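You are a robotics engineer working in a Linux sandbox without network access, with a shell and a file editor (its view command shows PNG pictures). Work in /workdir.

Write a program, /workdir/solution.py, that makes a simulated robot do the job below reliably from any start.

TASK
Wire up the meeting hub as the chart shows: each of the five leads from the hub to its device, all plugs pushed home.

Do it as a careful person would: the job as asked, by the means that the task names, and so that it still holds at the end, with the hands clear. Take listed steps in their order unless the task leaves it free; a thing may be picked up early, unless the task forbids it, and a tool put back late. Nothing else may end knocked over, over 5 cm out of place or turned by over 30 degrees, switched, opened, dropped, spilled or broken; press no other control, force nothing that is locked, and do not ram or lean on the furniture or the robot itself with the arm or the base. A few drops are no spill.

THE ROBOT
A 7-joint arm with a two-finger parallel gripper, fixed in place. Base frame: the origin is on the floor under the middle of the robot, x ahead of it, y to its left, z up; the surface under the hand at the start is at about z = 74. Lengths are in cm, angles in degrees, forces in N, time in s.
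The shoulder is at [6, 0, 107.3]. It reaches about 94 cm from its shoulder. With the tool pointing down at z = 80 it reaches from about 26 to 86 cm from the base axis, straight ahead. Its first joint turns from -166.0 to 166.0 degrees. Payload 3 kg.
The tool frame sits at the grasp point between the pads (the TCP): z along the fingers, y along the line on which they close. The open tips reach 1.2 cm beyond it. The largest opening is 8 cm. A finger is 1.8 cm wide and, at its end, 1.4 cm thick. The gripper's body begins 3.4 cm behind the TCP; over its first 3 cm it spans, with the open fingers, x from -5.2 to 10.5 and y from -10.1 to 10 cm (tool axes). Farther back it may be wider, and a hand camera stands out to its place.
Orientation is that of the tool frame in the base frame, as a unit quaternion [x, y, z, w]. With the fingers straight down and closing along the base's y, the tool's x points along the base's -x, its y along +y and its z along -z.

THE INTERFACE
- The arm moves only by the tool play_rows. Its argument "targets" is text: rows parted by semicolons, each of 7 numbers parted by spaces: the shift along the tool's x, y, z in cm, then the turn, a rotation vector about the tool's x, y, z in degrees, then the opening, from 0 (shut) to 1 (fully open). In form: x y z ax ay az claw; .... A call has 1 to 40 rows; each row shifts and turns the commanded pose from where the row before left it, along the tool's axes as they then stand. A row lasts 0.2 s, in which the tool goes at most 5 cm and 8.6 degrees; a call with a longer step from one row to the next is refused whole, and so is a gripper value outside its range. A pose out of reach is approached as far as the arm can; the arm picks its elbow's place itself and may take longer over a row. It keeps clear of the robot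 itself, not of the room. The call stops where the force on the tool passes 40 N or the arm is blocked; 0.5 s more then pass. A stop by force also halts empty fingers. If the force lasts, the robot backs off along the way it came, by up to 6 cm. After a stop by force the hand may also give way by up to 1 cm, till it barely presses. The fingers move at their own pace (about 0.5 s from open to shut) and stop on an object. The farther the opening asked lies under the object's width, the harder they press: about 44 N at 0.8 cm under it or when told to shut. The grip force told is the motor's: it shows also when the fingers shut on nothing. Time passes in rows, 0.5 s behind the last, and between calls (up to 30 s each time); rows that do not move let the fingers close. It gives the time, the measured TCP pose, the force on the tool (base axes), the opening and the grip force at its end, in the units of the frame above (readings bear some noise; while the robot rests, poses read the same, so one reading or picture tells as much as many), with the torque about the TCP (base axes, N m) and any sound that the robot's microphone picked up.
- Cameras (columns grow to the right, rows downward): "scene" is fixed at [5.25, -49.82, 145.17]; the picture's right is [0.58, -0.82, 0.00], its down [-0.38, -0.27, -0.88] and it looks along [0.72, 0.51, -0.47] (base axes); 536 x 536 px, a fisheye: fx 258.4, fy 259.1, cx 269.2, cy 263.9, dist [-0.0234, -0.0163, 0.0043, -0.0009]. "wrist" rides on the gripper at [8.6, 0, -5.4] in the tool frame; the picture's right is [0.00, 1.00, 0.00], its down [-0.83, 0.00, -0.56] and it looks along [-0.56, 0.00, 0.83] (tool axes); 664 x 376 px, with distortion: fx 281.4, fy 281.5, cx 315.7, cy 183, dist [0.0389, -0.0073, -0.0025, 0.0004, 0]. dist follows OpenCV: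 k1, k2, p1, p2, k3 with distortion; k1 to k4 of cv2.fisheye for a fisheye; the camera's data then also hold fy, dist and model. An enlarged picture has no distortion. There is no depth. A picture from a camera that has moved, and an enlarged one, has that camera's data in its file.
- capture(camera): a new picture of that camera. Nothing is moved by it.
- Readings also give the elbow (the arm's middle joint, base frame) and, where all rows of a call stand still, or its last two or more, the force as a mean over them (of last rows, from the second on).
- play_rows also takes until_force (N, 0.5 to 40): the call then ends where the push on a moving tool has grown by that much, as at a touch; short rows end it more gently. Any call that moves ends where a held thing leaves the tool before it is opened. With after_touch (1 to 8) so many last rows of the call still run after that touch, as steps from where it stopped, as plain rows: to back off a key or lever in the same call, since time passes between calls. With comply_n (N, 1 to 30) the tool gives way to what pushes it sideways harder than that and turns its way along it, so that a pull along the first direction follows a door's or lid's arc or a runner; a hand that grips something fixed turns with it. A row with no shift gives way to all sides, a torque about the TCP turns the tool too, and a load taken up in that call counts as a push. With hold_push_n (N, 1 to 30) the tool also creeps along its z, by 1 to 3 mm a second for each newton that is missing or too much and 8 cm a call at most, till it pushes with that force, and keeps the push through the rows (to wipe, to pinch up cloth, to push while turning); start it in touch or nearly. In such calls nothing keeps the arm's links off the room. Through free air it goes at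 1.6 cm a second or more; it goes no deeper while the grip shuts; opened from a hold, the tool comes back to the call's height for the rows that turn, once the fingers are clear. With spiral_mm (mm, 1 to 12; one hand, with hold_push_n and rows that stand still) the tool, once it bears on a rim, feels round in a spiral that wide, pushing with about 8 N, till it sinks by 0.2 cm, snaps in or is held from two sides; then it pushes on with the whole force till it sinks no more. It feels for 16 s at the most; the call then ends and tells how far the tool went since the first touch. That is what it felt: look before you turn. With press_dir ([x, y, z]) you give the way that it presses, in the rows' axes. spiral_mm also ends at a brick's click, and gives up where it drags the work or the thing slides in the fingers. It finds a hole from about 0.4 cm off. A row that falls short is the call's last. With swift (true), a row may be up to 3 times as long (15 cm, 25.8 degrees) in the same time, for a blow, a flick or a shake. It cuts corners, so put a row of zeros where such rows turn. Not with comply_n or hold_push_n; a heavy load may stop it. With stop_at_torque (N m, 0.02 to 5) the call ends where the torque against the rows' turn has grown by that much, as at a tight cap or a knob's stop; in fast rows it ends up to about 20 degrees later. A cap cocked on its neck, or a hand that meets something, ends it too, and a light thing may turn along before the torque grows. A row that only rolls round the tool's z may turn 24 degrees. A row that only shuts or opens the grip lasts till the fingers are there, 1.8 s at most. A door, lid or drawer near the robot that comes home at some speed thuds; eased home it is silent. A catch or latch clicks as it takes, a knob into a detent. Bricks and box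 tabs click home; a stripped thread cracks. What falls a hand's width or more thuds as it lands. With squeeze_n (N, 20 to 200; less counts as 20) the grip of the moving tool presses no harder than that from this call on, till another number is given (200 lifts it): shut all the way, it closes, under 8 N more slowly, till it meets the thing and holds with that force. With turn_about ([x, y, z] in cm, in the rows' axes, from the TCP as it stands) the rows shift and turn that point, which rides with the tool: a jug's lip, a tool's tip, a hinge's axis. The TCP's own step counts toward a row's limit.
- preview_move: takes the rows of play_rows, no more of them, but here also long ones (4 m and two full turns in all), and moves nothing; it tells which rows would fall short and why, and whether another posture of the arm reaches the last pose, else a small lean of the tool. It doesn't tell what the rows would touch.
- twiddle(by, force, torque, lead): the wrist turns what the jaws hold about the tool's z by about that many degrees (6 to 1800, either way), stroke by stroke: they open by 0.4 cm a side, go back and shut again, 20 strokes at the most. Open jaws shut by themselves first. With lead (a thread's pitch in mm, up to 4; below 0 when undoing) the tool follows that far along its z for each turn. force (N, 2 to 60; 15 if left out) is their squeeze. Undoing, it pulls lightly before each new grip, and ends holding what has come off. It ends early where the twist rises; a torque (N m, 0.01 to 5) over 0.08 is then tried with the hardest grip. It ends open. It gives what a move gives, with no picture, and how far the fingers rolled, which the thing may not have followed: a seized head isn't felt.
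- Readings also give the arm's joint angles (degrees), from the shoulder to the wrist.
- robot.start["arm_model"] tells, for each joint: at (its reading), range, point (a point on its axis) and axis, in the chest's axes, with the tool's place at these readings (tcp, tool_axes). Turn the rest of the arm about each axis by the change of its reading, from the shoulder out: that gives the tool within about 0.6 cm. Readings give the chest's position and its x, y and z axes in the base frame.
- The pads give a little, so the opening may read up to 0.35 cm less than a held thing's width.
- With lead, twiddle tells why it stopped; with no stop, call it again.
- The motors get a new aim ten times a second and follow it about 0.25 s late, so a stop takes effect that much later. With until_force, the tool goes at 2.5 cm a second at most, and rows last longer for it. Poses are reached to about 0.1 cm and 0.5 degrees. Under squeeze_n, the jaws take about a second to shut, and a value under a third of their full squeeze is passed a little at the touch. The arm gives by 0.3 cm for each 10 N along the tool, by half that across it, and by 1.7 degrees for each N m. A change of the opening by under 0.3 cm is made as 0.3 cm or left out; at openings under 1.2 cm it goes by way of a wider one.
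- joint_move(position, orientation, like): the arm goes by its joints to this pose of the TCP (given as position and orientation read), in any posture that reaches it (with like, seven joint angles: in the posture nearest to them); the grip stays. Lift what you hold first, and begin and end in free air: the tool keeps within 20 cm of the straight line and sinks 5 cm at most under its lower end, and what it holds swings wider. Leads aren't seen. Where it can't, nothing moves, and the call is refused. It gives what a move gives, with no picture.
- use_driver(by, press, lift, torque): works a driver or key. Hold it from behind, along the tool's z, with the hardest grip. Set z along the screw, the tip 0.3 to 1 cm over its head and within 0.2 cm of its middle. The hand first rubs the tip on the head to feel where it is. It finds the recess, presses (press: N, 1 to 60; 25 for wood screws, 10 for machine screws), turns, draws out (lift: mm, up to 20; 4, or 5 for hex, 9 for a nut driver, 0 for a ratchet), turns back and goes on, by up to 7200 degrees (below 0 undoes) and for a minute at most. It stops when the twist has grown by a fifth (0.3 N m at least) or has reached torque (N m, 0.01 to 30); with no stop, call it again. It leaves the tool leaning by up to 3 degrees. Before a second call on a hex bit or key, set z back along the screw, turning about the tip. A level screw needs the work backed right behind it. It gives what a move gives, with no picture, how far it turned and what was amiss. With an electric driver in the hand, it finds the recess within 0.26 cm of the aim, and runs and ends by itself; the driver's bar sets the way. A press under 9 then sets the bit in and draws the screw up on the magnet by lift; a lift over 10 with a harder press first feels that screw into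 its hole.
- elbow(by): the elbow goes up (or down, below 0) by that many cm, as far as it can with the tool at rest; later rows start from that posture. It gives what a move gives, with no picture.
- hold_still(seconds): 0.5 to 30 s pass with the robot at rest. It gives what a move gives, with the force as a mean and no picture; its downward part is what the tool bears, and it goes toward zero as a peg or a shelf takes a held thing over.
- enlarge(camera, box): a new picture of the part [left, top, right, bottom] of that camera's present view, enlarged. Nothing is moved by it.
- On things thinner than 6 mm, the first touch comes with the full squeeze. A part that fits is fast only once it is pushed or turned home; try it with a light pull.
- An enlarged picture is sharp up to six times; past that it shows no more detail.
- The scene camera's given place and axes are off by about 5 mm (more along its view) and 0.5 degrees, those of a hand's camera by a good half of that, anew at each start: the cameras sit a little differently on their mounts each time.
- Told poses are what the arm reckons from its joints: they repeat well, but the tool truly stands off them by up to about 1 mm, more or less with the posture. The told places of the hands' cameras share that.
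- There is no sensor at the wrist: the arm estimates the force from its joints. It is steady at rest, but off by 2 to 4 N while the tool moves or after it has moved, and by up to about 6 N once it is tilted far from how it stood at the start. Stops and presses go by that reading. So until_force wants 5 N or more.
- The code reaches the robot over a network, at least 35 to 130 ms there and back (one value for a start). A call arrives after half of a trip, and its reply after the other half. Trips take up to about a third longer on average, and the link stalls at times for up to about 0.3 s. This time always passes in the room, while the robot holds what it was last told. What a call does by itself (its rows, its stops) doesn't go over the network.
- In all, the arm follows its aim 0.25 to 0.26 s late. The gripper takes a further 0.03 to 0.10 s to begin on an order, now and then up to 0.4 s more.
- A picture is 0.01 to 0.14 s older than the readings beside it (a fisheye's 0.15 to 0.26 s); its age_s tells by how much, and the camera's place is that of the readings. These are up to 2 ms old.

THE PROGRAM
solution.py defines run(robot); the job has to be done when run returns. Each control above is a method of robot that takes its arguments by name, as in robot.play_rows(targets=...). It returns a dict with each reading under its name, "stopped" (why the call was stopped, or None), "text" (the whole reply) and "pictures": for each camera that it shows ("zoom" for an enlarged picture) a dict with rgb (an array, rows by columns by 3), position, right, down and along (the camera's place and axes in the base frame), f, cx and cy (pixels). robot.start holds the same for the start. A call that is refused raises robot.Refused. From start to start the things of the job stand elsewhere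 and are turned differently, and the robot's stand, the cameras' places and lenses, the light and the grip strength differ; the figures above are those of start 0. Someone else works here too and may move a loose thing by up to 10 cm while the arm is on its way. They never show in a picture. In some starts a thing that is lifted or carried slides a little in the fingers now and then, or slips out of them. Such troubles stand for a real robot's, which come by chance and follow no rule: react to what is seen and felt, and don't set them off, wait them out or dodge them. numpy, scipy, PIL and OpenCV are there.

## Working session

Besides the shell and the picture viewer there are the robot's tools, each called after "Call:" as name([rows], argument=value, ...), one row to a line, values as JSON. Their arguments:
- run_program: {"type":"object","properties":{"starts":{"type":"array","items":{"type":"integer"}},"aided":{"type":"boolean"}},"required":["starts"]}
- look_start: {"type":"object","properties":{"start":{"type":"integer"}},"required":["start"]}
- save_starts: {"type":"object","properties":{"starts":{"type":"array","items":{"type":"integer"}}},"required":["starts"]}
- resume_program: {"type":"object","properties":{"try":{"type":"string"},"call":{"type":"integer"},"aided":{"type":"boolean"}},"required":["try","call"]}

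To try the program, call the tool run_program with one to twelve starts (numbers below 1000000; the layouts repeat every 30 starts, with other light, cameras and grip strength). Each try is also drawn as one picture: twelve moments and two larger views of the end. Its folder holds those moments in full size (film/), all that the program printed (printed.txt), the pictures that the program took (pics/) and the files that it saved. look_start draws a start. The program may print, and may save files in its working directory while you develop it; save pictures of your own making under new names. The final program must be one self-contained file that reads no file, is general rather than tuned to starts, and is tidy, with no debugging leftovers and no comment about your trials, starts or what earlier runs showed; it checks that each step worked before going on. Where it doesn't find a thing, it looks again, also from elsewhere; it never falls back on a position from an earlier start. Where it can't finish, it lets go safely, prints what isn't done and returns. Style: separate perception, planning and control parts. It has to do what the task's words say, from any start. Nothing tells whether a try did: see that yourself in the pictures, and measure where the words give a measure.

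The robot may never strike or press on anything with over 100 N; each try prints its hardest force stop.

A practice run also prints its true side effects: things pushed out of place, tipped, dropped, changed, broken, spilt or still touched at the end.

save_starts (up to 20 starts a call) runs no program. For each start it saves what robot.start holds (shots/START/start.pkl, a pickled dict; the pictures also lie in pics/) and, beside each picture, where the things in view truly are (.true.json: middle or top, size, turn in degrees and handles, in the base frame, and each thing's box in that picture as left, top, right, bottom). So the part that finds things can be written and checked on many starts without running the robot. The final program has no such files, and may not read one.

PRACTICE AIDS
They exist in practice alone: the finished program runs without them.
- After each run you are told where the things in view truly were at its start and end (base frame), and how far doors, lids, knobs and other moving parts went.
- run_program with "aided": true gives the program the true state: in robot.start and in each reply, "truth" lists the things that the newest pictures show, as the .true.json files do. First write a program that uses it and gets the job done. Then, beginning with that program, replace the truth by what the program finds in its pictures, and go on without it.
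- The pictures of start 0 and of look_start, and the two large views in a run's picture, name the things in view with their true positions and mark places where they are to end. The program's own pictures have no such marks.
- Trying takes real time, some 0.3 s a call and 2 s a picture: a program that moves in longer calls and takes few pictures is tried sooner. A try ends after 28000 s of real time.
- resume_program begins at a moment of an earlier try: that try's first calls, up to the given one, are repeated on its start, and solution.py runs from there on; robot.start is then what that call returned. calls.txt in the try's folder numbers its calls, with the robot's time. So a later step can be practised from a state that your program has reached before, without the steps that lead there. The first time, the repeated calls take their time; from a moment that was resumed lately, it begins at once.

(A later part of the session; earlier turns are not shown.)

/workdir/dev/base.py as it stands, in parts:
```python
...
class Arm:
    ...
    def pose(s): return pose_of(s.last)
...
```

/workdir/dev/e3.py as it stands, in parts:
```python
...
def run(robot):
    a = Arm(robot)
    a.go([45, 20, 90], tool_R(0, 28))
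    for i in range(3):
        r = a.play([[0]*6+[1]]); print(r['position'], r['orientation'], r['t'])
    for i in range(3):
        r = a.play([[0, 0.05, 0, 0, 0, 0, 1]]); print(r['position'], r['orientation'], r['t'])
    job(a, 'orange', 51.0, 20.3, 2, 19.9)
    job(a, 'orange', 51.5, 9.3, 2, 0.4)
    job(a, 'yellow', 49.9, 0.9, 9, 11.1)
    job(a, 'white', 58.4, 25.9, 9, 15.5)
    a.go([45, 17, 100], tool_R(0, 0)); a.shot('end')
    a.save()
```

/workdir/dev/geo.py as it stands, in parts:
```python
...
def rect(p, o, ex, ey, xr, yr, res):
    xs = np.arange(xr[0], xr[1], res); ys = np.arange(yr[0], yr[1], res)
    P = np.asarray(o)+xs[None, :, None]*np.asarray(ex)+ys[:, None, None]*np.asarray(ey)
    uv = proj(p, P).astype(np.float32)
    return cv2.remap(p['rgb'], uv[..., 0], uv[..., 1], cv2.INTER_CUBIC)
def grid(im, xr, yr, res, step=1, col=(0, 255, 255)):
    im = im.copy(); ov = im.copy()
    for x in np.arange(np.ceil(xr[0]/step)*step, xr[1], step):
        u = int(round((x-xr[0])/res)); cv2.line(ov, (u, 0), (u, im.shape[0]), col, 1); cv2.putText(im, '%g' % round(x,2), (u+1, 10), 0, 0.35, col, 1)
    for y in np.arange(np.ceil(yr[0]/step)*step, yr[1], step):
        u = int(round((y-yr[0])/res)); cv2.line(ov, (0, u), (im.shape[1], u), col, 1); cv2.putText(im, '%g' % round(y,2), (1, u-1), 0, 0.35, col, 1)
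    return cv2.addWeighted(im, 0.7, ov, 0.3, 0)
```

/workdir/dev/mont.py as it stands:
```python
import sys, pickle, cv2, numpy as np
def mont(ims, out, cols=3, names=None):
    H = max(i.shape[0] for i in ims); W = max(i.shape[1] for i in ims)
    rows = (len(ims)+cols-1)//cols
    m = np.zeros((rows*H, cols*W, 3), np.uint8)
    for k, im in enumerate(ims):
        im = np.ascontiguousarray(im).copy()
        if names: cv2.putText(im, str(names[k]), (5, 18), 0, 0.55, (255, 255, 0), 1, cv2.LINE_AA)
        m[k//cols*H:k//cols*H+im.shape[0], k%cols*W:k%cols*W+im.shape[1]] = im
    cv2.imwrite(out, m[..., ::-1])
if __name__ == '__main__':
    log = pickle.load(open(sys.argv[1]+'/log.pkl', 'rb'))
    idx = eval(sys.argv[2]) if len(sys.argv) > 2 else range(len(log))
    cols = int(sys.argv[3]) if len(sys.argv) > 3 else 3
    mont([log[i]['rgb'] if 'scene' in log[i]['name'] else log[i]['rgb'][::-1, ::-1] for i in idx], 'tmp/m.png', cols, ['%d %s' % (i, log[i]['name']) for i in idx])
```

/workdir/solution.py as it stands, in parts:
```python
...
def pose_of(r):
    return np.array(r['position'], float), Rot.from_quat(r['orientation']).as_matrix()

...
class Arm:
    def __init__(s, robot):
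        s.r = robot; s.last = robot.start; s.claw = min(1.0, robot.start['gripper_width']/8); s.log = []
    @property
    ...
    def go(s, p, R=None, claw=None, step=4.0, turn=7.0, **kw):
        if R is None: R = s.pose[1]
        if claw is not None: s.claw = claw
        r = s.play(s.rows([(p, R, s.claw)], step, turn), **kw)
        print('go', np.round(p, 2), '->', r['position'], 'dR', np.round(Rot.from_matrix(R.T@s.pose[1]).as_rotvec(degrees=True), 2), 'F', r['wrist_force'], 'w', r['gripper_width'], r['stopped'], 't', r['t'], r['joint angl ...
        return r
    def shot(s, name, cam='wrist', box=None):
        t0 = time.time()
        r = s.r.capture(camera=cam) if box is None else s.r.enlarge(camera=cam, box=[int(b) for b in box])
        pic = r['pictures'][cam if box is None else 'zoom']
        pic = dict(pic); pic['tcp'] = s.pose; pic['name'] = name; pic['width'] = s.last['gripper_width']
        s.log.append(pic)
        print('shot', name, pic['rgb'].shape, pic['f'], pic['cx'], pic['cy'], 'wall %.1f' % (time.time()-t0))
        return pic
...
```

```bash
cd /workdir; mkdir -p src; cat > src/a_head.py <<'EOF'
"""Wire up the meeting hub as its chart shows.

Lengths are in cm, angles in degrees, forces in N. Once the row of sockets has been found, all
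poses are in the bench frame: x into the sockets (0 on their faces), y to the left, z up from
the table top.

Parts: geometry, perception, planning, control, and the job that ties them together.
"""
from dataclasses import dataclass, field, replace

import cv2
import numpy as np
from scipy import ndimage, sparse
from scipy.optimize import least_squares, linear_sum_assignment
from scipy.sparse.csgraph import dijkstra
from scipy.spatial import ConvexHull
from scipy.spatial.transform import Rotation


@dataclass(frozen=True)
class PlugKind:
    width: float
    height: float
    tip: float          # length of the metal tip
    hole: tuple         # width and height of the socket's hole


JACK = PlugKind(1.2, 1.2, 1.4, (0.47, 0.47))
USB = PlugKind(1.7, 1.0, 0.9, (1.32, 0.57))
NETWORK = PlugKind(1.5, 1.3, 1.3, (1.29, 0.90))
LEADS = {"red": JACK, "orange": JACK, "green": JACK, "white": USB, "yellow": NETWORK}
COLOURS = list(LEADS)

BODY_LENGTH = 3.0       # a plug's moulded body
SLEEVE_LENGTH = 1.0     # the cone between body and cord
CORD_WIDTH = 0.45
PLATE = (2.8, 2.0)      # the light plate round a socket
SOCKET_HEIGHT = 3.1     # above the table
TABLE_Z = 74.0          # in the base frame, roughly

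X, Y, Z = np.eye(3)


class Trouble(Exception):
    """A step did not work."""


# ======================================================================================
# Geometry
# ======================================================================================

def turn(axis, degrees):
    return Rotation.from_rotvec(np.radians(degrees) * np.asarray(axis, float)).as_matrix()


def direction(heading):
    return turn(Z, heading) @ X


def heading_of(vector):
    return float(np.degrees(np.arctan2(vector[1], vector[0])))


def wrapped(degrees):
    return (degrees + 180.0) % 360.0 - 180.0


def hand_axes(heading, lean, roll=0.0):
    """Tool axes with the fingers down, tipped forward by `lean`, the camera behind them."""
    return turn(Z, heading) @ turn(X, roll) @ turn(Y, -lean) @ np.diag([-1.0, 1.0, -1.0])


@dataclass(frozen=True)
class Pose:
    at: np.ndarray = field(default_factory=lambda: np.zeros(3))
    axes: np.ndarray = field(default_factory=lambda: np.eye(3))

    def __matmul__(self, other):
        return Pose(self.place(other.at), self.axes @ other.axes)

    def inverse(self):
        return Pose(-self.axes.T @ self.at, self.axes.T)

    def place(self, points):
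        """Points given in this pose's own axes, in its parent frame."""
        return np.asarray(points, float) @ self.axes.T + self.at

    def local(self, points):
        return (np.asarray(points, float) - self.at) @ self.axes

    def shifted(self, by):
        return Pose(self.at + np.asarray(by, float), self.axes)


def small_pose(numbers):
    """A pose from three shifts and a rotation vector in degrees."""
    return Pose(np.array(numbers[:3], float),
                Rotation.from_rotvec(numbers[3:6], degrees=True).as_matrix())


@dataclass
class View:
    """A picture with its camera; the camera's axes are right, down and along."""
    rgb: np.ndarray
    camera: Pose
    focal: np.ndarray
    centre: np.ndarray
    distortion: np.ndarray

    @staticmethod
    def of(picture):
        axes = np.array([picture["right"], picture["down"], picture["along"]], float).T
        return View(np.asarray(picture["rgb"]),
                    Pose(np.array(picture["position"], float),
                         Rotation.from_matrix(axes).as_matrix()),
                    np.array([picture["f"], picture.get("fy", picture["f"])], float),
                    np.array([picture["cx"], picture["cy"]], float),
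                    np.array(picture.get("dist", np.zeros(5)), float))

    @property
    def grey(self):
        return self.rgb.astype(np.float32).mean(axis=2)

    def project(self, points):
        """Pixels of points; those beside or behind the camera land far outside the picture."""
        q = self.camera.local(points)
        depth = np.maximum(q[..., 2], 1e-3)
        x, y = np.clip(q[..., 0] / depth, -1.8, 1.8), np.clip(q[..., 1] / depth, -1.8, 1.8)
        k1, k2, p1, p2, k3 = self.distortion
        r2 = x * x + y * y
        gain = 1 + r2 * (k1 + r2 * (k2 + r2 * k3))
        bent = np.stack([x * gain + 2 * p1 * x * y + p2 * (r2 + 2 * x * x),
                         y * gain + 2 * p2 * x * y + p1 * (r2 + 2 * y * y)], axis=-1)
        return np.where(q[..., 2:] > 1e-3, bent * self.focal + self.centre, -1e4)

    def sees(self, points, margin=2):
        pixels, size = self.project(points), np.array(self.rgb.shape[1::-1])
        return np.all((pixels >= margin) & (pixels <= size - 1 - margin), axis=-1)

    def rays(self, pixels):
        matrix = np.array([[self.focal[0], 0, self.centre[0]], [0, self.focal[1], self.centre[1]],
                           [0, 0, 1]])
        flat = cv2.undistortPoints(np.asarray(pixels, float).reshape(-1, 1, 2), matrix,
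                                   self.distortion).reshape(-1, 2)
        return np.column_stack([flat, np.ones(len(flat))]) @ self.camera.axes.T

    def hit(self, pixels, point, normal):
        """Where the pixels' rays meet a plane."""
        rays = self.rays(pixels)
        reach = (np.asarray(point) - self.camera.at) @ normal / (rays @ normal)
        return self.camera.at + rays * reach[:, None]

    def sample(self, image, points):
        """Values of an image of this view at a two-dimensional array of points."""
        return sample_pixels(image, self.project(points))


def sample_pixels(image, pixels):
    pixels = pixels.astype(np.float32)
    return cv2.remap(image, pixels[..., 0], pixels[..., 1], cv2.INTER_LINEAR,
                     borderMode=cv2.BORDER_REPLICATE)


def patch(centre, right, down, size, step):
    """A grid of points on a rectangle, laid out like a picture's pixels."""
    across, along = (np.arange(-s / 2 + step / 2, s / 2, step) for s in size)
    return centre + across[None, :, None] * right + along[:, None, None] * down


def rectangle(centre, right, down, size):
    signs = np.array([[-1, -1], [1, -1], [1, 1], [-1, 1]]) * np.array(size) / 2
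    return centre + signs[:, :1] * right + signs[:, 1:] * down

EOF
cat > src/b_sockets.py <<'EOF'

# ======================================================================================
# Perception: sockets, camera mount and chart
# ======================================================================================

def ordered_corners(quad):
    """Corners of a level quadrilateral in a hand picture, which stands on its head:
    top left, top right, bottom right and bottom left as a person facing it would name them."""
    quad = quad[np.argsort(np.arctan2(*(quad - quad.mean(axis=0)).T[::-1]))]
    sides = np.roll(quad, -1, axis=0) - quad
    return np.roll(quad, -int(np.argmin(sides[:, 0] / np.linalg.norm(sides, axis=1))), axis=0)


def holed_quadrilaterals(mask, least_area):
    """Corners of the four-sided blobs of a mask that have holes in them."""
    contours, tree = cv2.findContours(mask.astype(np.uint8), cv2.RETR_CCOMP,
                                      cv2.CHAIN_APPROX_NONE)
    for contour, (_, _, child, parent) in zip(contours, tree[0] if contours else []):
        area = cv2.contourArea(contour)
        if parent >= 0 or child < 0 or area < least_area:
            continue
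        hull = cv2.convexHull(contour)
        if len(hull) < 4:
            continue
        quad = cv2.approxPolyN(hull, 4).reshape(-1, 2).astype(np.float32)
        if len(quad) == 4 and area > 0.85 * cv2.contourArea(quad):
            yield ordered_corners(quad)


def find_plates(view, table_z):
    """Rough poses of the socket plates in a view; a pose's x points into the socket."""
    grey, plates = cv2.GaussianBlur(view.grey, (0, 0), 0.7), []
    middle = table_z + SOCKET_HEIGHT
    for level in (35, 45, 58, 75, 95, 120, 150, 185):
        for quad in holed_quadrilaterals(grey > level, 80):
            top = view.hit(quad[:2], Z * (middle + PLATE[1] / 2), Z)
            foot = view.hit(quad[:1:-1], Z * (middle - PLATE[1] / 2), Z)
            left, right = (top + foot) / 2
            centre, across = (left + right) / 2, left - right
            if (abs(np.linalg.norm(across) - PLATE[0]) < 0.5
                    and np.linalg.norm((top - foot).mean(axis=0)[:2]) < 0.9
                    and view.camera.local(centre)[2] > 0
                    and all(np.linalg.norm(centre - p.at) > 1.5 for p in plates)):
                plates.append(Pose(centre, turn(Z, heading_of(across) - 90)))
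    return plates


def line_up(plates):
    """The plates that stand in one row, from left to right, merged and turned with the row."""
    places, best = np.array([p.at for p in plates]).reshape(-1, 3), []
    headings = np.array([heading_of(p.axes[:, 0]) for p in plates])
    for first in places:
        for second in places[np.linalg.norm(places - first, axis=1) > 8]:
            heading = heading_of(second - first) - 90
            members = np.flatnonzero((np.abs((places - first) @ direction(heading)) < 1.2)
                                     & (np.abs(wrapped(headings - heading)) < 25))
            if len(members) > len(best):
                best, rough = members, heading
    if len(best) == 0:
        return []
    axes = row_axes(places[best], rough)
    places = places[best][np.argsort(-places[best] @ axes[:, 1])]
    gaps = np.flatnonzero(np.linalg.norm(np.diff(places, axis=0), axis=1) > 2.5)
    return [Pose(group.mean(axis=0), axes) for group in np.split(places, gaps + 1)]


def row_axes(places, rough_heading):
    """Level axes whose y runs along the line through the places."""
    local = places @ turn(Z, rough_heading)
    slope = np.polyfit(local[:, 1], local[:, 0], 1)[0]
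    return turn(Z, rough_heading - np.degrees(np.arctan(slope)))


def edge_offsets(image, pixels, normals, reach):
    """How far along each normal the image falls most steeply, and how steeply."""
    steps = np.arange(-reach - 1, reach + 1.01, 0.5)
    profile = sample_pixels(image, pixels[:, None] + steps[None, :, None] * normals[:, None])
    fall = -ndimage.gaussian_filter1d(profile, 2.0, axis=1, order=1, mode="nearest")
    peak = np.argmax(fall[:, 2:-2], axis=1) + 2
    before, at, after = (fall[np.arange(len(peak)), peak + k] for k in (-1, 0, 1))
    shift = np.clip((before - after) / np.minimum(2 * (before - 2 * at + after), -1e-9), -1, 1)
    return steps[peak] + 0.5 * shift, at


def fit_outline(view, image, outline, start, spread, reaches):
    """Move a model until its outline lies on the falling edges of an image.

    `outline(numbers)` gives a function that places the outline's points for any numbers, and
    the outward normals in the picture. `spread` tells how far the numbers may be from `start`,
    `reaches` how many pixels each round searches. Gives the numbers and the share of the
    outline that was found.
    """
    numbers = start = np.array(start, float)
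    for reach in reaches:
        points, normals = outline(numbers)
        pixels = view.project(points(numbers))
        offsets, steepness = edge_offsets(image, pixels, normals, reach)
        good = view.sees(points(numbers)) & (steepness > 0.3 * np.percentile(steepness, 70))
        edges = pixels + offsets[:, None] * normals

        def misses(trial):
            return ((view.project(points(trial)) - edges) * normals).sum(axis=1)[good]

        numbers = least_squares(lambda trial: np.r_[misses(trial), (trial - start) / spread],
                                numbers, loss="cauchy", f_scale=max(0.7, reach / 6),
                                x_scale=spread).x
    return numbers, float((np.abs(misses(numbers)) < 1.5).sum() / len(good))


def outward_normals(tangents, pixels):
    normals = tangents[:, ::-1] * [1, -1] / np.linalg.norm(tangents, axis=1, keepdims=True)
    return normals * np.sign((normals * (pixels - pixels.mean(axis=0))).sum(axis=1))[:, None]


def fit_plate(view, guess, doubt=0.5):
    """The exact pose of the plate near `guess` (within `doubt`), or None if it isn't seen."""
    corners = rectangle(guess.at, -guess.axes[:, 1], -Z, PLATE)
    shares = np.linspace(0.1, 0.9, 12)[:, None]
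    sides = list(zip(corners, np.roll(corners, -1, axis=0)))
    rim = np.vstack([a + shares * (b - a) for a, b in sides])
    tangents = np.vstack([np.tile(view.project(b) - view.project(a), (len(shares), 1))
                          for a, b in sides])
    normals = outward_normals(tangents, view.project(rim))
    if not view.sees(corners).all():
        return None
    reach = max(4.0, 0.7 * doubt * view.focal[0] / view.camera.local(guess.at)[2])
    shift, share = fit_outline(view, view.grey, lambda _: (lambda s: rim + s, normals),
                               np.zeros(3), np.full(3, doubt), (reach, max(3, reach / 3), 3))
    return guess.shifted(shift) if share > 0.7 else None


def measure_plate(view, guess, table_z):
    """Find the plate that stands near `guess` and measure it exactly; None if it isn't seen."""
    near = [p for p in find_plates(view, table_z) if np.linalg.norm(p.at - guess.at) < 2.0]
    return fit_plate(view, Pose(near[0].at, guess.axes), 0.3) if near else None


def hole_kind(view, plate):
    """The kind of plug that fits a plate's hole."""
    step = 0.02
    grey = view.sample(view.grey, patch(plate.at, -plate.axes[:, 1], -Z, (2.2, 1.5), step))
    dark = grey < (np.percentile(grey, 1) + np.median(grey)) / 2
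    size = np.array([dark.sum(axis=1).max(), dark.sum(axis=0).max()]) * step
    return min(LEADS.values(), key=lambda kind: np.linalg.norm(size - kind.hole))


def calibrate_mount(sightings, places):
    """How the hand camera truly sits, relative to its told pose.

    A sighting is (told camera pose, number of a plate, its middle as that camera saw it).
    Gives the correction and the typical miss in cm.
    """
    def misses(numbers):
        mount, plates = small_pose(numbers), numbers[6:].reshape(-1, 3)
        result = []
        for camera, index, seen in sightings:
            q = (camera @ mount).local(plates[index])
            result += list(q[:2] - seen[:2] * q[2] / seen[2])
        return np.array(result)

    spread = np.array([0.3, 0.3, 0.4, 0.4, 0.4, 0.4])
    numbers = least_squares(lambda n: np.r_[misses(n) / 0.03, n[:6] / spread],
                            np.r_[np.zeros(6), np.ravel(places)], loss="soft_l1").x
    return small_pose(numbers), float(np.median(np.abs(misses(numbers))))

EOF
cat > dev/lib.py <<'EOF'
import glob, sys, pickle, os
_ns = globals()
for _f in sorted(glob.glob('/workdir/src/*.py')):
    exec(compile(open(_f).read(), _f, 'exec'), _ns)
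sys.path.insert(0, '/workdir/dev')
from mont import mont
EOF
cat > dev/t1.py <<'EOF'
from lib import *
import time
for d in sorted(glob.glob('/workdir/runs/007_*')):
    log = pickle.load(open(d+'/log.pkl', 'rb'))
    pl = []; counts = []
    t0=time.time()
    for p in log:
        if p['name'] == 'z':
            f = find_plates(View.of(p), 74); pl += f; counts.append(len(f))
    row = line_up(pl)
    c = row[0]
    print(d[-3:], counts, len(row), 'head %.1f' % heading_of(c.axes[:, 0]), np.round([p.at @ c.axes[:, 0] for p in row], 1), np.round([p.at @ c.axes[:, 1] - row[len(row)//2-1].at@c.axes[:,1] for p in row], 1), round(time.time()-t0,1))
EOF
cd dev; python3 t1.py
```

```text
121 [1, 0, 0, 6, 2, 0, 3, 7, 3] 10 head -0.3 [69.2 69.2 69.1 69.1 69.2 69.2 69.2 69.2 69.2 69.2] [ 38.   22.8   8.9   4.5   0.   -4.5  -8.9 -19.8 -30.6 -42. ] 0.1
123 [0, 0, 2, 1, 4, 5, 5, 7, 2] 10 head 45.2 [68.7 68.6 68.7 68.7 68.6 68.6 68.7 68.6 68.7 68.7] [ 37.9  22.7   8.9   4.4   0.   -4.4  -8.9 -19.6 -30.2 -41.5] 0.2
125 [2, 0, 0, 6, 5, 1, 2, 5, 6] 10 head 0.2 [63.1 63.1 63.1 63.1 63.1 63.1 63.1 63.1 63.1 63. ] [ 37.2  22.3   8.7   4.4   0.   -4.4  -8.7 -19.4 -29.8 -40.8] 0.1
129 [3, 6, 4, 3, 3, 1, 2, 0, 0] 10 head -0.3 [58.3 58.4 58.4 58.4 58.4 58.4 58.4 58.3 58.3 58.3] [ 37.6  22.6   8.9   4.5   0.   -4.4  -8.7 -19.5 -30.  -41.2] 0.1
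132 [6, 6, 1, 1, 5, 6, 0, 1, 3] 10 head 44.9 [73.3 73.5 73.3 73.2 73.1 73.2 73.2 73.3 73.2 73.4] [ 37.6  22.6   8.8   4.4   0.   -4.4  -8.8 -19.5 -30.  -41.3] 0.1
137 [5, 6, 2, 1, 4, 5, 0, 1, 2] 10 head 44.8 [62.8 62.9 62.8 62.9 63.  63.1 63.  63.1 62.9 62.8] [ 37.   22.3   8.6   4.3   0.   -4.3  -8.7 -19.4 -29.9 -41. ] 0.1
139 [3, 5, 2, 1, 2, 0, 1, 0, 0] 9 head -0.5 [58.5 58.5 58.4 58.4 58.4 58.5 58.5 58.5 58.6] [ 33.3  18.2   4.4   0.   -4.4  -8.9 -13.3 -24.1 -34.8] 0.1
140 [6, 6, 2, 1, 4, 5, 0, 0, 3] 10 head 45.0 [68.2 68.3 68.2 68.2 68.3 68.3 68.3 68.4 68.3 68.2] [ 37.5  22.5   8.8   4.4   0.   -4.4  -8.8 -19.6 -30.1 -41.3] 0.1
143 [3, 6, 3, 7, 2, 0, 1, 0, 0] 10 head -0.1 [68.4 68.5 68.5 68.5 68.5 68.5 68.4 68.4 68.5 68.4] [ 37.4  22.4   8.6   4.3   0.   -4.3  -8.7 -19.5 -29.9 -41. ] 0.1
144 [2, 0, 0, 6, 4, 0, 2, 7, 5] 10 head 0.1 [73.9 73.9 73.9 73.9 73.9 73.9 73.9 73.9 73.8 73.8] [ 37.8  22.7   8.9   4.5   0.   -4.4  -8.8 -19.6 -30.2 -41.5] 0.1
146 [6, 6, 1, 1, 5, 6, 0, 1, 3] 10 head 44.8 [73.  73.  73.  73.  73.  73.  73.  73.  73.1 73. ] [ 37.6  22.6   8.8   4.4   0.   -4.4  -8.8 -19.4 -29.9 -41.1] 0.2
149 [3, 6, 3, 7, 2, 0, 1, 0, 0] 10 head -0.1 [69.  69.  69.  69.  69.  69.  69.  69.  69.1 69. ] [ 38.1  22.9   9.    4.5   0.   -4.5  -9.  -19.7 -30.4 -41.8] 0.1
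```

```bash
cd /workdir/dev; cat > m2.py <<'EOF'
import pickle, sys
from geo import *
from mont import mont
log=pickle.load(open('../runs/004_start0/log.pkl','rb'))
log5=pickle.load(open('../runs/005_start0/log.pkl','rb'))
ims=[]
for p,y in [(log[6],0.43),(log[6],-10.1),(log[0],42.4),(log[1],0.43),(log5[7],-10.1),(log[1],-10.1)]:
    xr,yr=(-4,12),(-23,1)
    ims.append(grid((255*(rect(p,[63.2,y,74],[1,0,0],[0,0,-1],xr,yr,0.05)/255)**0.6).astype(np.uint8),xr,yr,0.05,1))
mont(ims,'../tmp/m.png',6)
EOF
python3 m2.py
```

```text
(no output)
```

View /workdir/tmp/m.png

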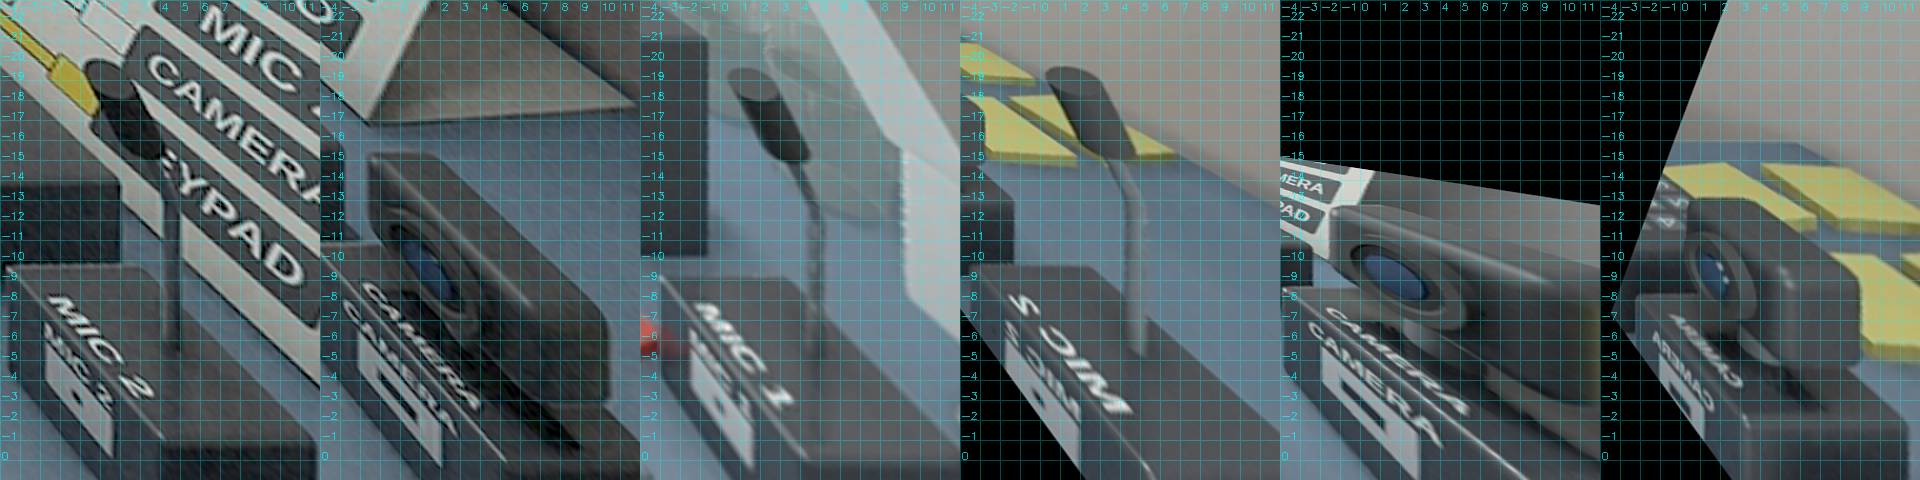

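```bash
cd /workdir; cat > src/f_control.py <<'EOF'

# ======================================================================================
# Control
# ======================================================================================

class Arm:
    """Moves the robot and takes its pictures, in the bench frame."""

    FULL_OPENING = 8.0
    ROW_TURN = 7.5
    ROWS_A_CALL = 40

    def __init__(self, robot):
        self.robot = robot
        self.reading = robot.start
        self.bench = Pose()             # the bench frame in the base frame
        self.mount = Pose()             # the true camera in the told camera's axes
        self.aim = self.pose            # the commanded pose
        self.opening = self.width       # the commanded opening
        self.sounds = []
        self.lens = View.of(robot.start["pictures"]["wrist"])
        self.told_camera = self.pose.inverse() @ self.lens.camera

    @property
    def pose(self):
        return self.bench.inverse() @ Pose(
            np.array(self.reading["position"], float),
            Rotation.from_quat(self.reading["orientation"]).as_matrix())

    @property
    def width(self):
        return float(self.reading["gripper_width"])

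    @property
    def force(self):
        return np.array(self.reading["wrist_force"], float) @ self.bench.axes

    @property
    def camera_on_tool(self):
        return self.told_camera @ self.mount

    def move_bench(self, pose):
        """Make `pose`, given in the present bench frame, the new bench frame."""
        self.bench, self.aim = self.bench @ pose, pose.inverse() @ self.aim

    def look(self, at=None):
        """A picture from the hand camera; enlarged on the points `at` if there are any."""
        if at is None:
            picture = self.robot.capture(camera="wrist")["pictures"]["wrist"]
        else:
            pixels = replace(self.lens, camera=self.pose @ self.camera_on_tool).project(at)
            size = np.array(self.lens.rgb.shape[1::-1])
            low = np.clip(pixels.min(axis=0), 0, size - 40)
            high = np.clip(pixels.max(axis=0), low + 40, size)
            picture = self.robot.enlarge(camera="wrist",
                                         box=[int(v) for v in (*low, *high)])["pictures"]["zoom"]
        view = View.of(picture)
        return replace(view, camera=self.bench.inverse() @ view.camera @ self.mount)

    def _rows(self, way, step):
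        rows, pose = [], self.aim
        for goal in way:
            spin = Rotation.from_matrix(pose.axes.T @ goal.axes).as_rotvec(degrees=True)
            count = max(1, int(np.ceil(max(np.linalg.norm(goal.at - pose.at) / step,
                                           np.linalg.norm(spin) / self.ROW_TURN))))
            shift = (goal.at - pose.at) / count
            for _ in range(count):
                rows.append([*(shift @ pose.axes), *(spin / count)])
                pose = pose @ small_pose(rows[-1])
        return rows, pose

    def _text(self, rows):
        claw = float(np.clip(self.opening / self.FULL_OPENING, 0, 1))
        return "; ".join(" ".join(f"{v:.4f}" for v in (*row, claw)) for row in rows)

    def _take(self, reading):
        self.reading = reading
        self.sounds += [line for line in reading["text"].splitlines() if line.startswith("heard")]

    def play(self, way, step=4.0, rest=0, **options):
        """Go through poses, `step` cm a row, then `rest` rows. Tells why it stopped, or None."""
        rows, end = self._rows(way, step)
        rows += [[0.0] * 6] * rest
        for first in range(0, len(rows), self.ROWS_A_CALL):
            self._take(self.robot.play_rows(
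                targets=self._text(rows[first:first + self.ROWS_A_CALL]), **options))
            if self.reading["stopped"]:
                self.aim = self.pose
                return self.reading["stopped"]
        self.aim = end
        return None

    def move(self, *way, step=4.0, rest=1, **options):
        """Go through poses in free air; raises Trouble if the last one isn't reached."""
        stopped = self.play(way, step, rest, **options)
        if stopped or np.linalg.norm(self.pose.at - way[-1].at) > 0.8:
            self.aim = self.pose
            raise Trouble(stopped or "a pose was not reached")

    def grip(self, opening, **options):
        self.opening = opening
        self.play([], rest=3, **options)

EOF
cat > dev/e5.py <<'EOF'
def viewpoint(arm, target, axes, distance, beyond=6.0):
    camera = Pose(np.zeros(3), axes) @ arm.camera_on_tool
    sight = camera.axes @ turn(X, -beyond) @ Z
    return Pose(target - distance * sight - camera.at, axes)

def run(robot):
    arm = Arm(robot)
    first = np.clip(heading_of(arm.pose.at), 0, 50)
    plates = []
    for az in first + np.array([0, -35, 35, -70, 70]):
        arm.move(Pose(44 * direction(az) + 102 * Z, hand_axes(az, 12)))
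        for side in (-35, 0, 35):
            plates += find_plates(arm.look(rectangle(arm.pose.at + 22 * direction(az) + side * direction(az + 90) - 25 * Z, direction(az), direction(az + 90), (32, 44))), TABLE_Z)
        row = line_up(plates)
        note('az', az, len(row))
        if len(row) == 10: break
    middle = np.mean([p.at for p in row], axis=0)
    bench = Pose(np.r_[middle[:2], TABLE_Z], row[0].axes)
    arm.move_bench(bench)
    row = [bench.inverse() @ p for p in row]
    hub = row[2:7]; centre = hub[2].at
    sightings = []
    for heading, lean, roll, d in [(0, 8, 0, 26), (30, 8, 15, 26), (30, 26, -12, 22), (0, 26, 0, 20), (-30, 26, 12, 22), (-30, 8, -15, 26), (0, 15, 0, 20)]:
        arm.move(viewpoint(arm, centre, hand_axes(heading, lean, roll), d))
        view = arm.look(rectangle(centre, Y, Z, (23, 5)))
        for i, g in enumerate(hub):
            p = measure_plate(view, g, 0)
            if p: sightings.append((view.camera, i, view.camera.local(p.at)))
        note(heading, lean, len(sightings), arm.reading['joint angles'], arm.pose.at.round(1))
    mount, miss = calibrate_mount(sightings, [p.at for p in hub])
    note('mount', mount.at.round(3), Rotation.from_matrix(mount.axes).as_rotvec(degrees=True).round(2), miss)
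    arm.mount = mount
    tag('chart')
    arm.move(Pose(np.array([-20, centre[1], 22.]), hand_axes(0, 30)))
    arm.look()
    arm.look(rectangle(np.array([14, centre[1], 15.]), Y, Z, (62, 28)))
    tag('socket')
    for g in row:
        arm.move(viewpoint(arm, g.at, hand_axes(0, 20), 20, 8))
        view = arm.look(rectangle(g.at + 0.6 * Z, Y, Z, (7, 5)))
        p = measure_plate(view, g, 0)
        note(g.at.round(2), p and p.at.round(3), p and hole_kind(view, p), arm.reading['joint angles'])
        if g is row[0] or g is row[8] or g is row[1]: arm.look()
    tag('survey')
    for y in (-34, -17, 0, 16, 32):
        try: arm.move(Pose(np.array([-18, y, 21.]), hand_axes(0, -12)))
        except Trouble as t: note(arm.reading['text'])
        arm.look()
        note(arm.pose.at.round(1), arm.reading['joint angles'])
    tag('touch')
    for y in (-44, ):
        arm.opening = 0
        arm.move(Pose(np.array([-18, y, 12.]), hand_axes(0, 0)), Pose(np.array([-18, y, 1.8]), hand_axes(0, 0)))
        for k in range(12):
            arm.move(arm.aim.shifted(-0.08 * Z))
            note('touch', arm.pose.at.round(2), arm.force.round(1))
            if arm.force[2] > 10: break
        arm.move(arm.aim.shifted(8 * Z))
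EOF
cat > dev/tail.py <<'EOF'


# ---- development recorder (not part of the final program)
import pickle as _pickle, sys as _sys, traceback as _tb, time as _time
_LOG, _NOTES, _TAG, _STATE = [], open('notes.txt', 'w'), [''], {'calls': 0, 't': 0}
def note(*a):
    print('[%d %.0fs]' % (_STATE['calls'], _STATE['t']), *a, file=_NOTES, flush=True)
def tag(t): _TAG[0] = t
_look = Arm.look
def _logged_look(self, at=None):
    v = _look(self, at)
    _LOG.append(dict(png=cv2.imencode('.png', v.rgb)[1], at=v.camera.at, axes=v.camera.axes, focal=v.focal, centre=v.centre, dist=v.distortion,
                     name=_TAG[0] or _sys._getframe(1).f_code.co_name, tool=(self.pose.at, self.pose.axes), width=self.width, bench=(self.bench.at, self.bench.axes),
                     cam=(self.camera_on_tool.at, self.camera_on_tool.axes), truth=_STATE.get('truth'), call=_STATE['calls']))
    return v
Arm.look = _logged_look
class _Robot:
    def __init__(s, r): s._r = r; s.start = r.start; s.Refused = r.Refused
    def __getattr__(s, name):
        f = getattr(s._r, name)
        def g(**k):
            _STATE['calls'] += 1
            r = f(**k)
            _STATE['t'] = r.get('t', _STATE['t'])
            if 'truth' in r: _STATE['truth'] = r['truth']
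            if name not in ('capture', 'enlarge'):
                print(_STATE['calls'], name, {a: b for a, b in k.items() if a != 'targets'}, k.get('targets', '').count(';') + 1, '|', ' | '.join(l for l in r['text'].split('\n') if not l.startswith(('chest', 'elbow', 'orient', 'ft_'))), file=_CALLS, flush=True)
            return r
        return g
_CALLS = open('replies.txt', 'w')
_run = run
def run(robot):
    t0 = _time.time()
    try: _run(_Robot(robot))
    except Exception: note(_tb.format_exc()); print('CRASH', _tb.format_exc()[-300:])
    finally:
        _pickle.dump(_LOG, open('log.pkl', 'wb')); note('wall', round(_time.time() - t0), 'cpu', round(_time.process_time()))
EOF
cat >> dev/lib.py <<'EOF'
def load(d):
    log = pickle.load(open(d + '/log.pkl', 'rb'))
    for e in log:
        e['view'] = View(cv2.imdecode(e.pop('png'), cv2.IMREAD_COLOR), Pose(e['at'], e['axes']), e['focal'], e['centre'], e['dist'])
        e['tool'] = Pose(*e['tool']); e['bench'] = Pose(*e['bench']); e['cam'] = Pose(*e['cam'])
    return log
def rundir(s):
    return sorted(glob.glob('/workdir/runs/*_start%s' % s))[-1] if isinstance(s, int) or s.isdigit() else s
def note(*a): pass
EOF
cat > dev/show.py <<'EOF'
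from lib import *
log = load(rundir(sys.argv[1]))
if len(sys.argv) == 2: print(' '.join('%d:%s@%d' % (i, e['name'], e['call']) for i, e in enumerate(log)))
else:
    idx = eval(sys.argv[2]); idx = [i for i, e in enumerate(log) if e['name'] == idx] if isinstance(idx, str) else list(idx)
    sc = float(sys.argv[4]) if len(sys.argv) > 4 else 1
    mont([cv2.resize(log[i]['view'].rgb[::-1, ::-1], None, fx=sc, fy=sc, interpolation=cv2.INTER_AREA) for i in idx], '/workdir/tmp/m.png', int(sys.argv[3]) if len(sys.argv) > 3 else 3, ['%d %s @%d' % (i, log[i]['name'], log[i]['call']) for i in idx])
EOF
cat src/*.py dev/e5.py dev/tail.py > solution.py
```

```text
(no output)
```

Call:
run_program(starts=[143,132], aided=true)

```text
start 143: the program ran to its end; ended at 70 s after 68 calls; force stops 0; side effects: none; picture: runs/008_start143/film.png
truly, at the start (base frame, cm): green lead middle [59.4, 25.8, 74.3]; green plug middle [73.0, 32.7, 74.6], turned -85.0 degrees; green plug middle [73.9, 21.7, 74.6], turned -85.0 degrees; red lead middle [47.5, 29.2, 74.3]; red plug middle [61.5, 35.0, 74.6], turned -88.0 degrees; red plug middle [61.8, 24.0, 74.6], turned -90.0 degrees; orange lead middle [43.5, -8.0, 74.3]; orange plug middle [55.1, 1.3, 74.6], turned -77.0 degrees; orange plug middle [58.8, -9.2, 74.6], turned -73.0 degrees; white lead middle [49.7, -7.4, 74.3]; white plug middle [62.7, 0.7, 74.5], turned -78.0 degrees; white plug middle [64.0, -10.0, 74.5], turned -79.0 degrees; yellow lead middle [54.0, -19.6, 74.4]; yellow plug middle [69.2, -19.9, 74.6], turned -107.0 degrees; yellow plug middle [64.7, -30.0, 74.6], turned -114.0 degrees
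truly, at the end (base frame, cm): green lead middle [59.4, 25.8, 74.3]; green plug middle [73.0, 32.7, 74.6], turned -85.0 degrees; green plug middle [73.9, 21.7, 74.6], turned -85.0 degrees; red lead middle [47.5, 29.2, 74.3]; red plug middle [61.5, 35.0, 74.6], turned -88.0 degrees; red plug middle [61.8, 24.0, 74.6], turned -90.0 degrees; orange lead middle [43.5, -8.0, 74.3]; orange plug middle [55.1, 1.3, 74.6], turned -77.0 degrees; white lead middle [49.7, -7.4, 74.3]; white plug middle [62.7, 0.7, 74.5], turned -78.0 degrees; white plug middle [64.0, -10.0, 74.5], turned -79.0 degrees; yellow lead middle [54.0, -19.6, 74.4]; yellow plug middle [69.2, -19.9, 74.6], turned -107.0 degrees; yellow plug middle [64.7, -30.0, 74.6], turned -114.0 degrees; sticky note pad middle [88.2, -45.0, 74.5], turned -97.0 degrees; sticky note pad middle [88.2, -34.0, 74.5], turned -86.0 degrees

start 132: the program ran to its end; ended at 63 s after 68 calls; force stops 0; side effects: none; picture: runs/008_start132/film.png
truly, at the start (base frame, cm): green lead middle [16.0, 56.6, 74.3]; green plug middle [29.2, 64.2, 74.6], turned -81.0 degrees; green plug middle [30.8, 53.3, 74.6], turned -81.0 degrees; red lead middle [5.4, 71.6, 74.3]; red plug middle [16.6, 81.8, 74.6], turned -69.0 degrees; red plug middle [20.6, 71.5, 74.6], turned -69.0 degrees; orange lead middle [38.4, 34.8, 74.3]; orange plug middle [43.4, 49.0, 74.6], turned -44.0 degrees; orange plug middle [51.8, 41.9, 74.6], turned -41.0 degrees; white lead middle [31.3, 42.1, 74.3]; white plug middle [40.3, 54.6, 74.5], turned -55.0 degrees; white plug middle [45.6, 44.4, 74.5], turned -54.0 degrees; yellow lead middle [51.9, 21.6, 74.3]; yellow plug middle [65.1, 28.9, 74.6], turned -82.0 degrees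; yellow plug middle [66.6, 18.0, 74.6], turned -82.0 degrees
truly, at the end (base frame, cm): green lead middle [16.0, 56.6, 74.3]; green plug middle [29.2, 64.2, 74.6], turned -81.0 degrees; green plug middle [30.8, 53.3, 74.6], turned -81.0 degrees; red lead middle [5.4, 71.6, 74.3]; red plug middle [16.6, 81.8, 74.6], turned -69.0 degrees; red plug middle [20.6, 71.5, 74.6], turned -69.0 degrees; orange lead middle [38.4, 34.8, 74.3]; orange plug middle [43.4, 49.0, 74.6], turned -44.0 degrees; orange plug middle [51.8, 41.9, 74.6], turned -41.0 degrees; white lead middle [31.3, 42.1, 74.3]; white plug middle [40.3, 54.6, 74.5], turned -55.0 degrees; white plug middle [45.6, 44.4, 74.5], turned -54.0 degrees; yellow lead middle [51.9, 21.6, 74.3]; yellow plug middle [65.1, 28.9, 74.6], turned -82.0 degrees; yellow plug middle [66.6, 18.0, 74.6], turned -82.0 degrees; sticky note pad middle [97.7, 34.1, 74.5], turned -52.0 degrees
```

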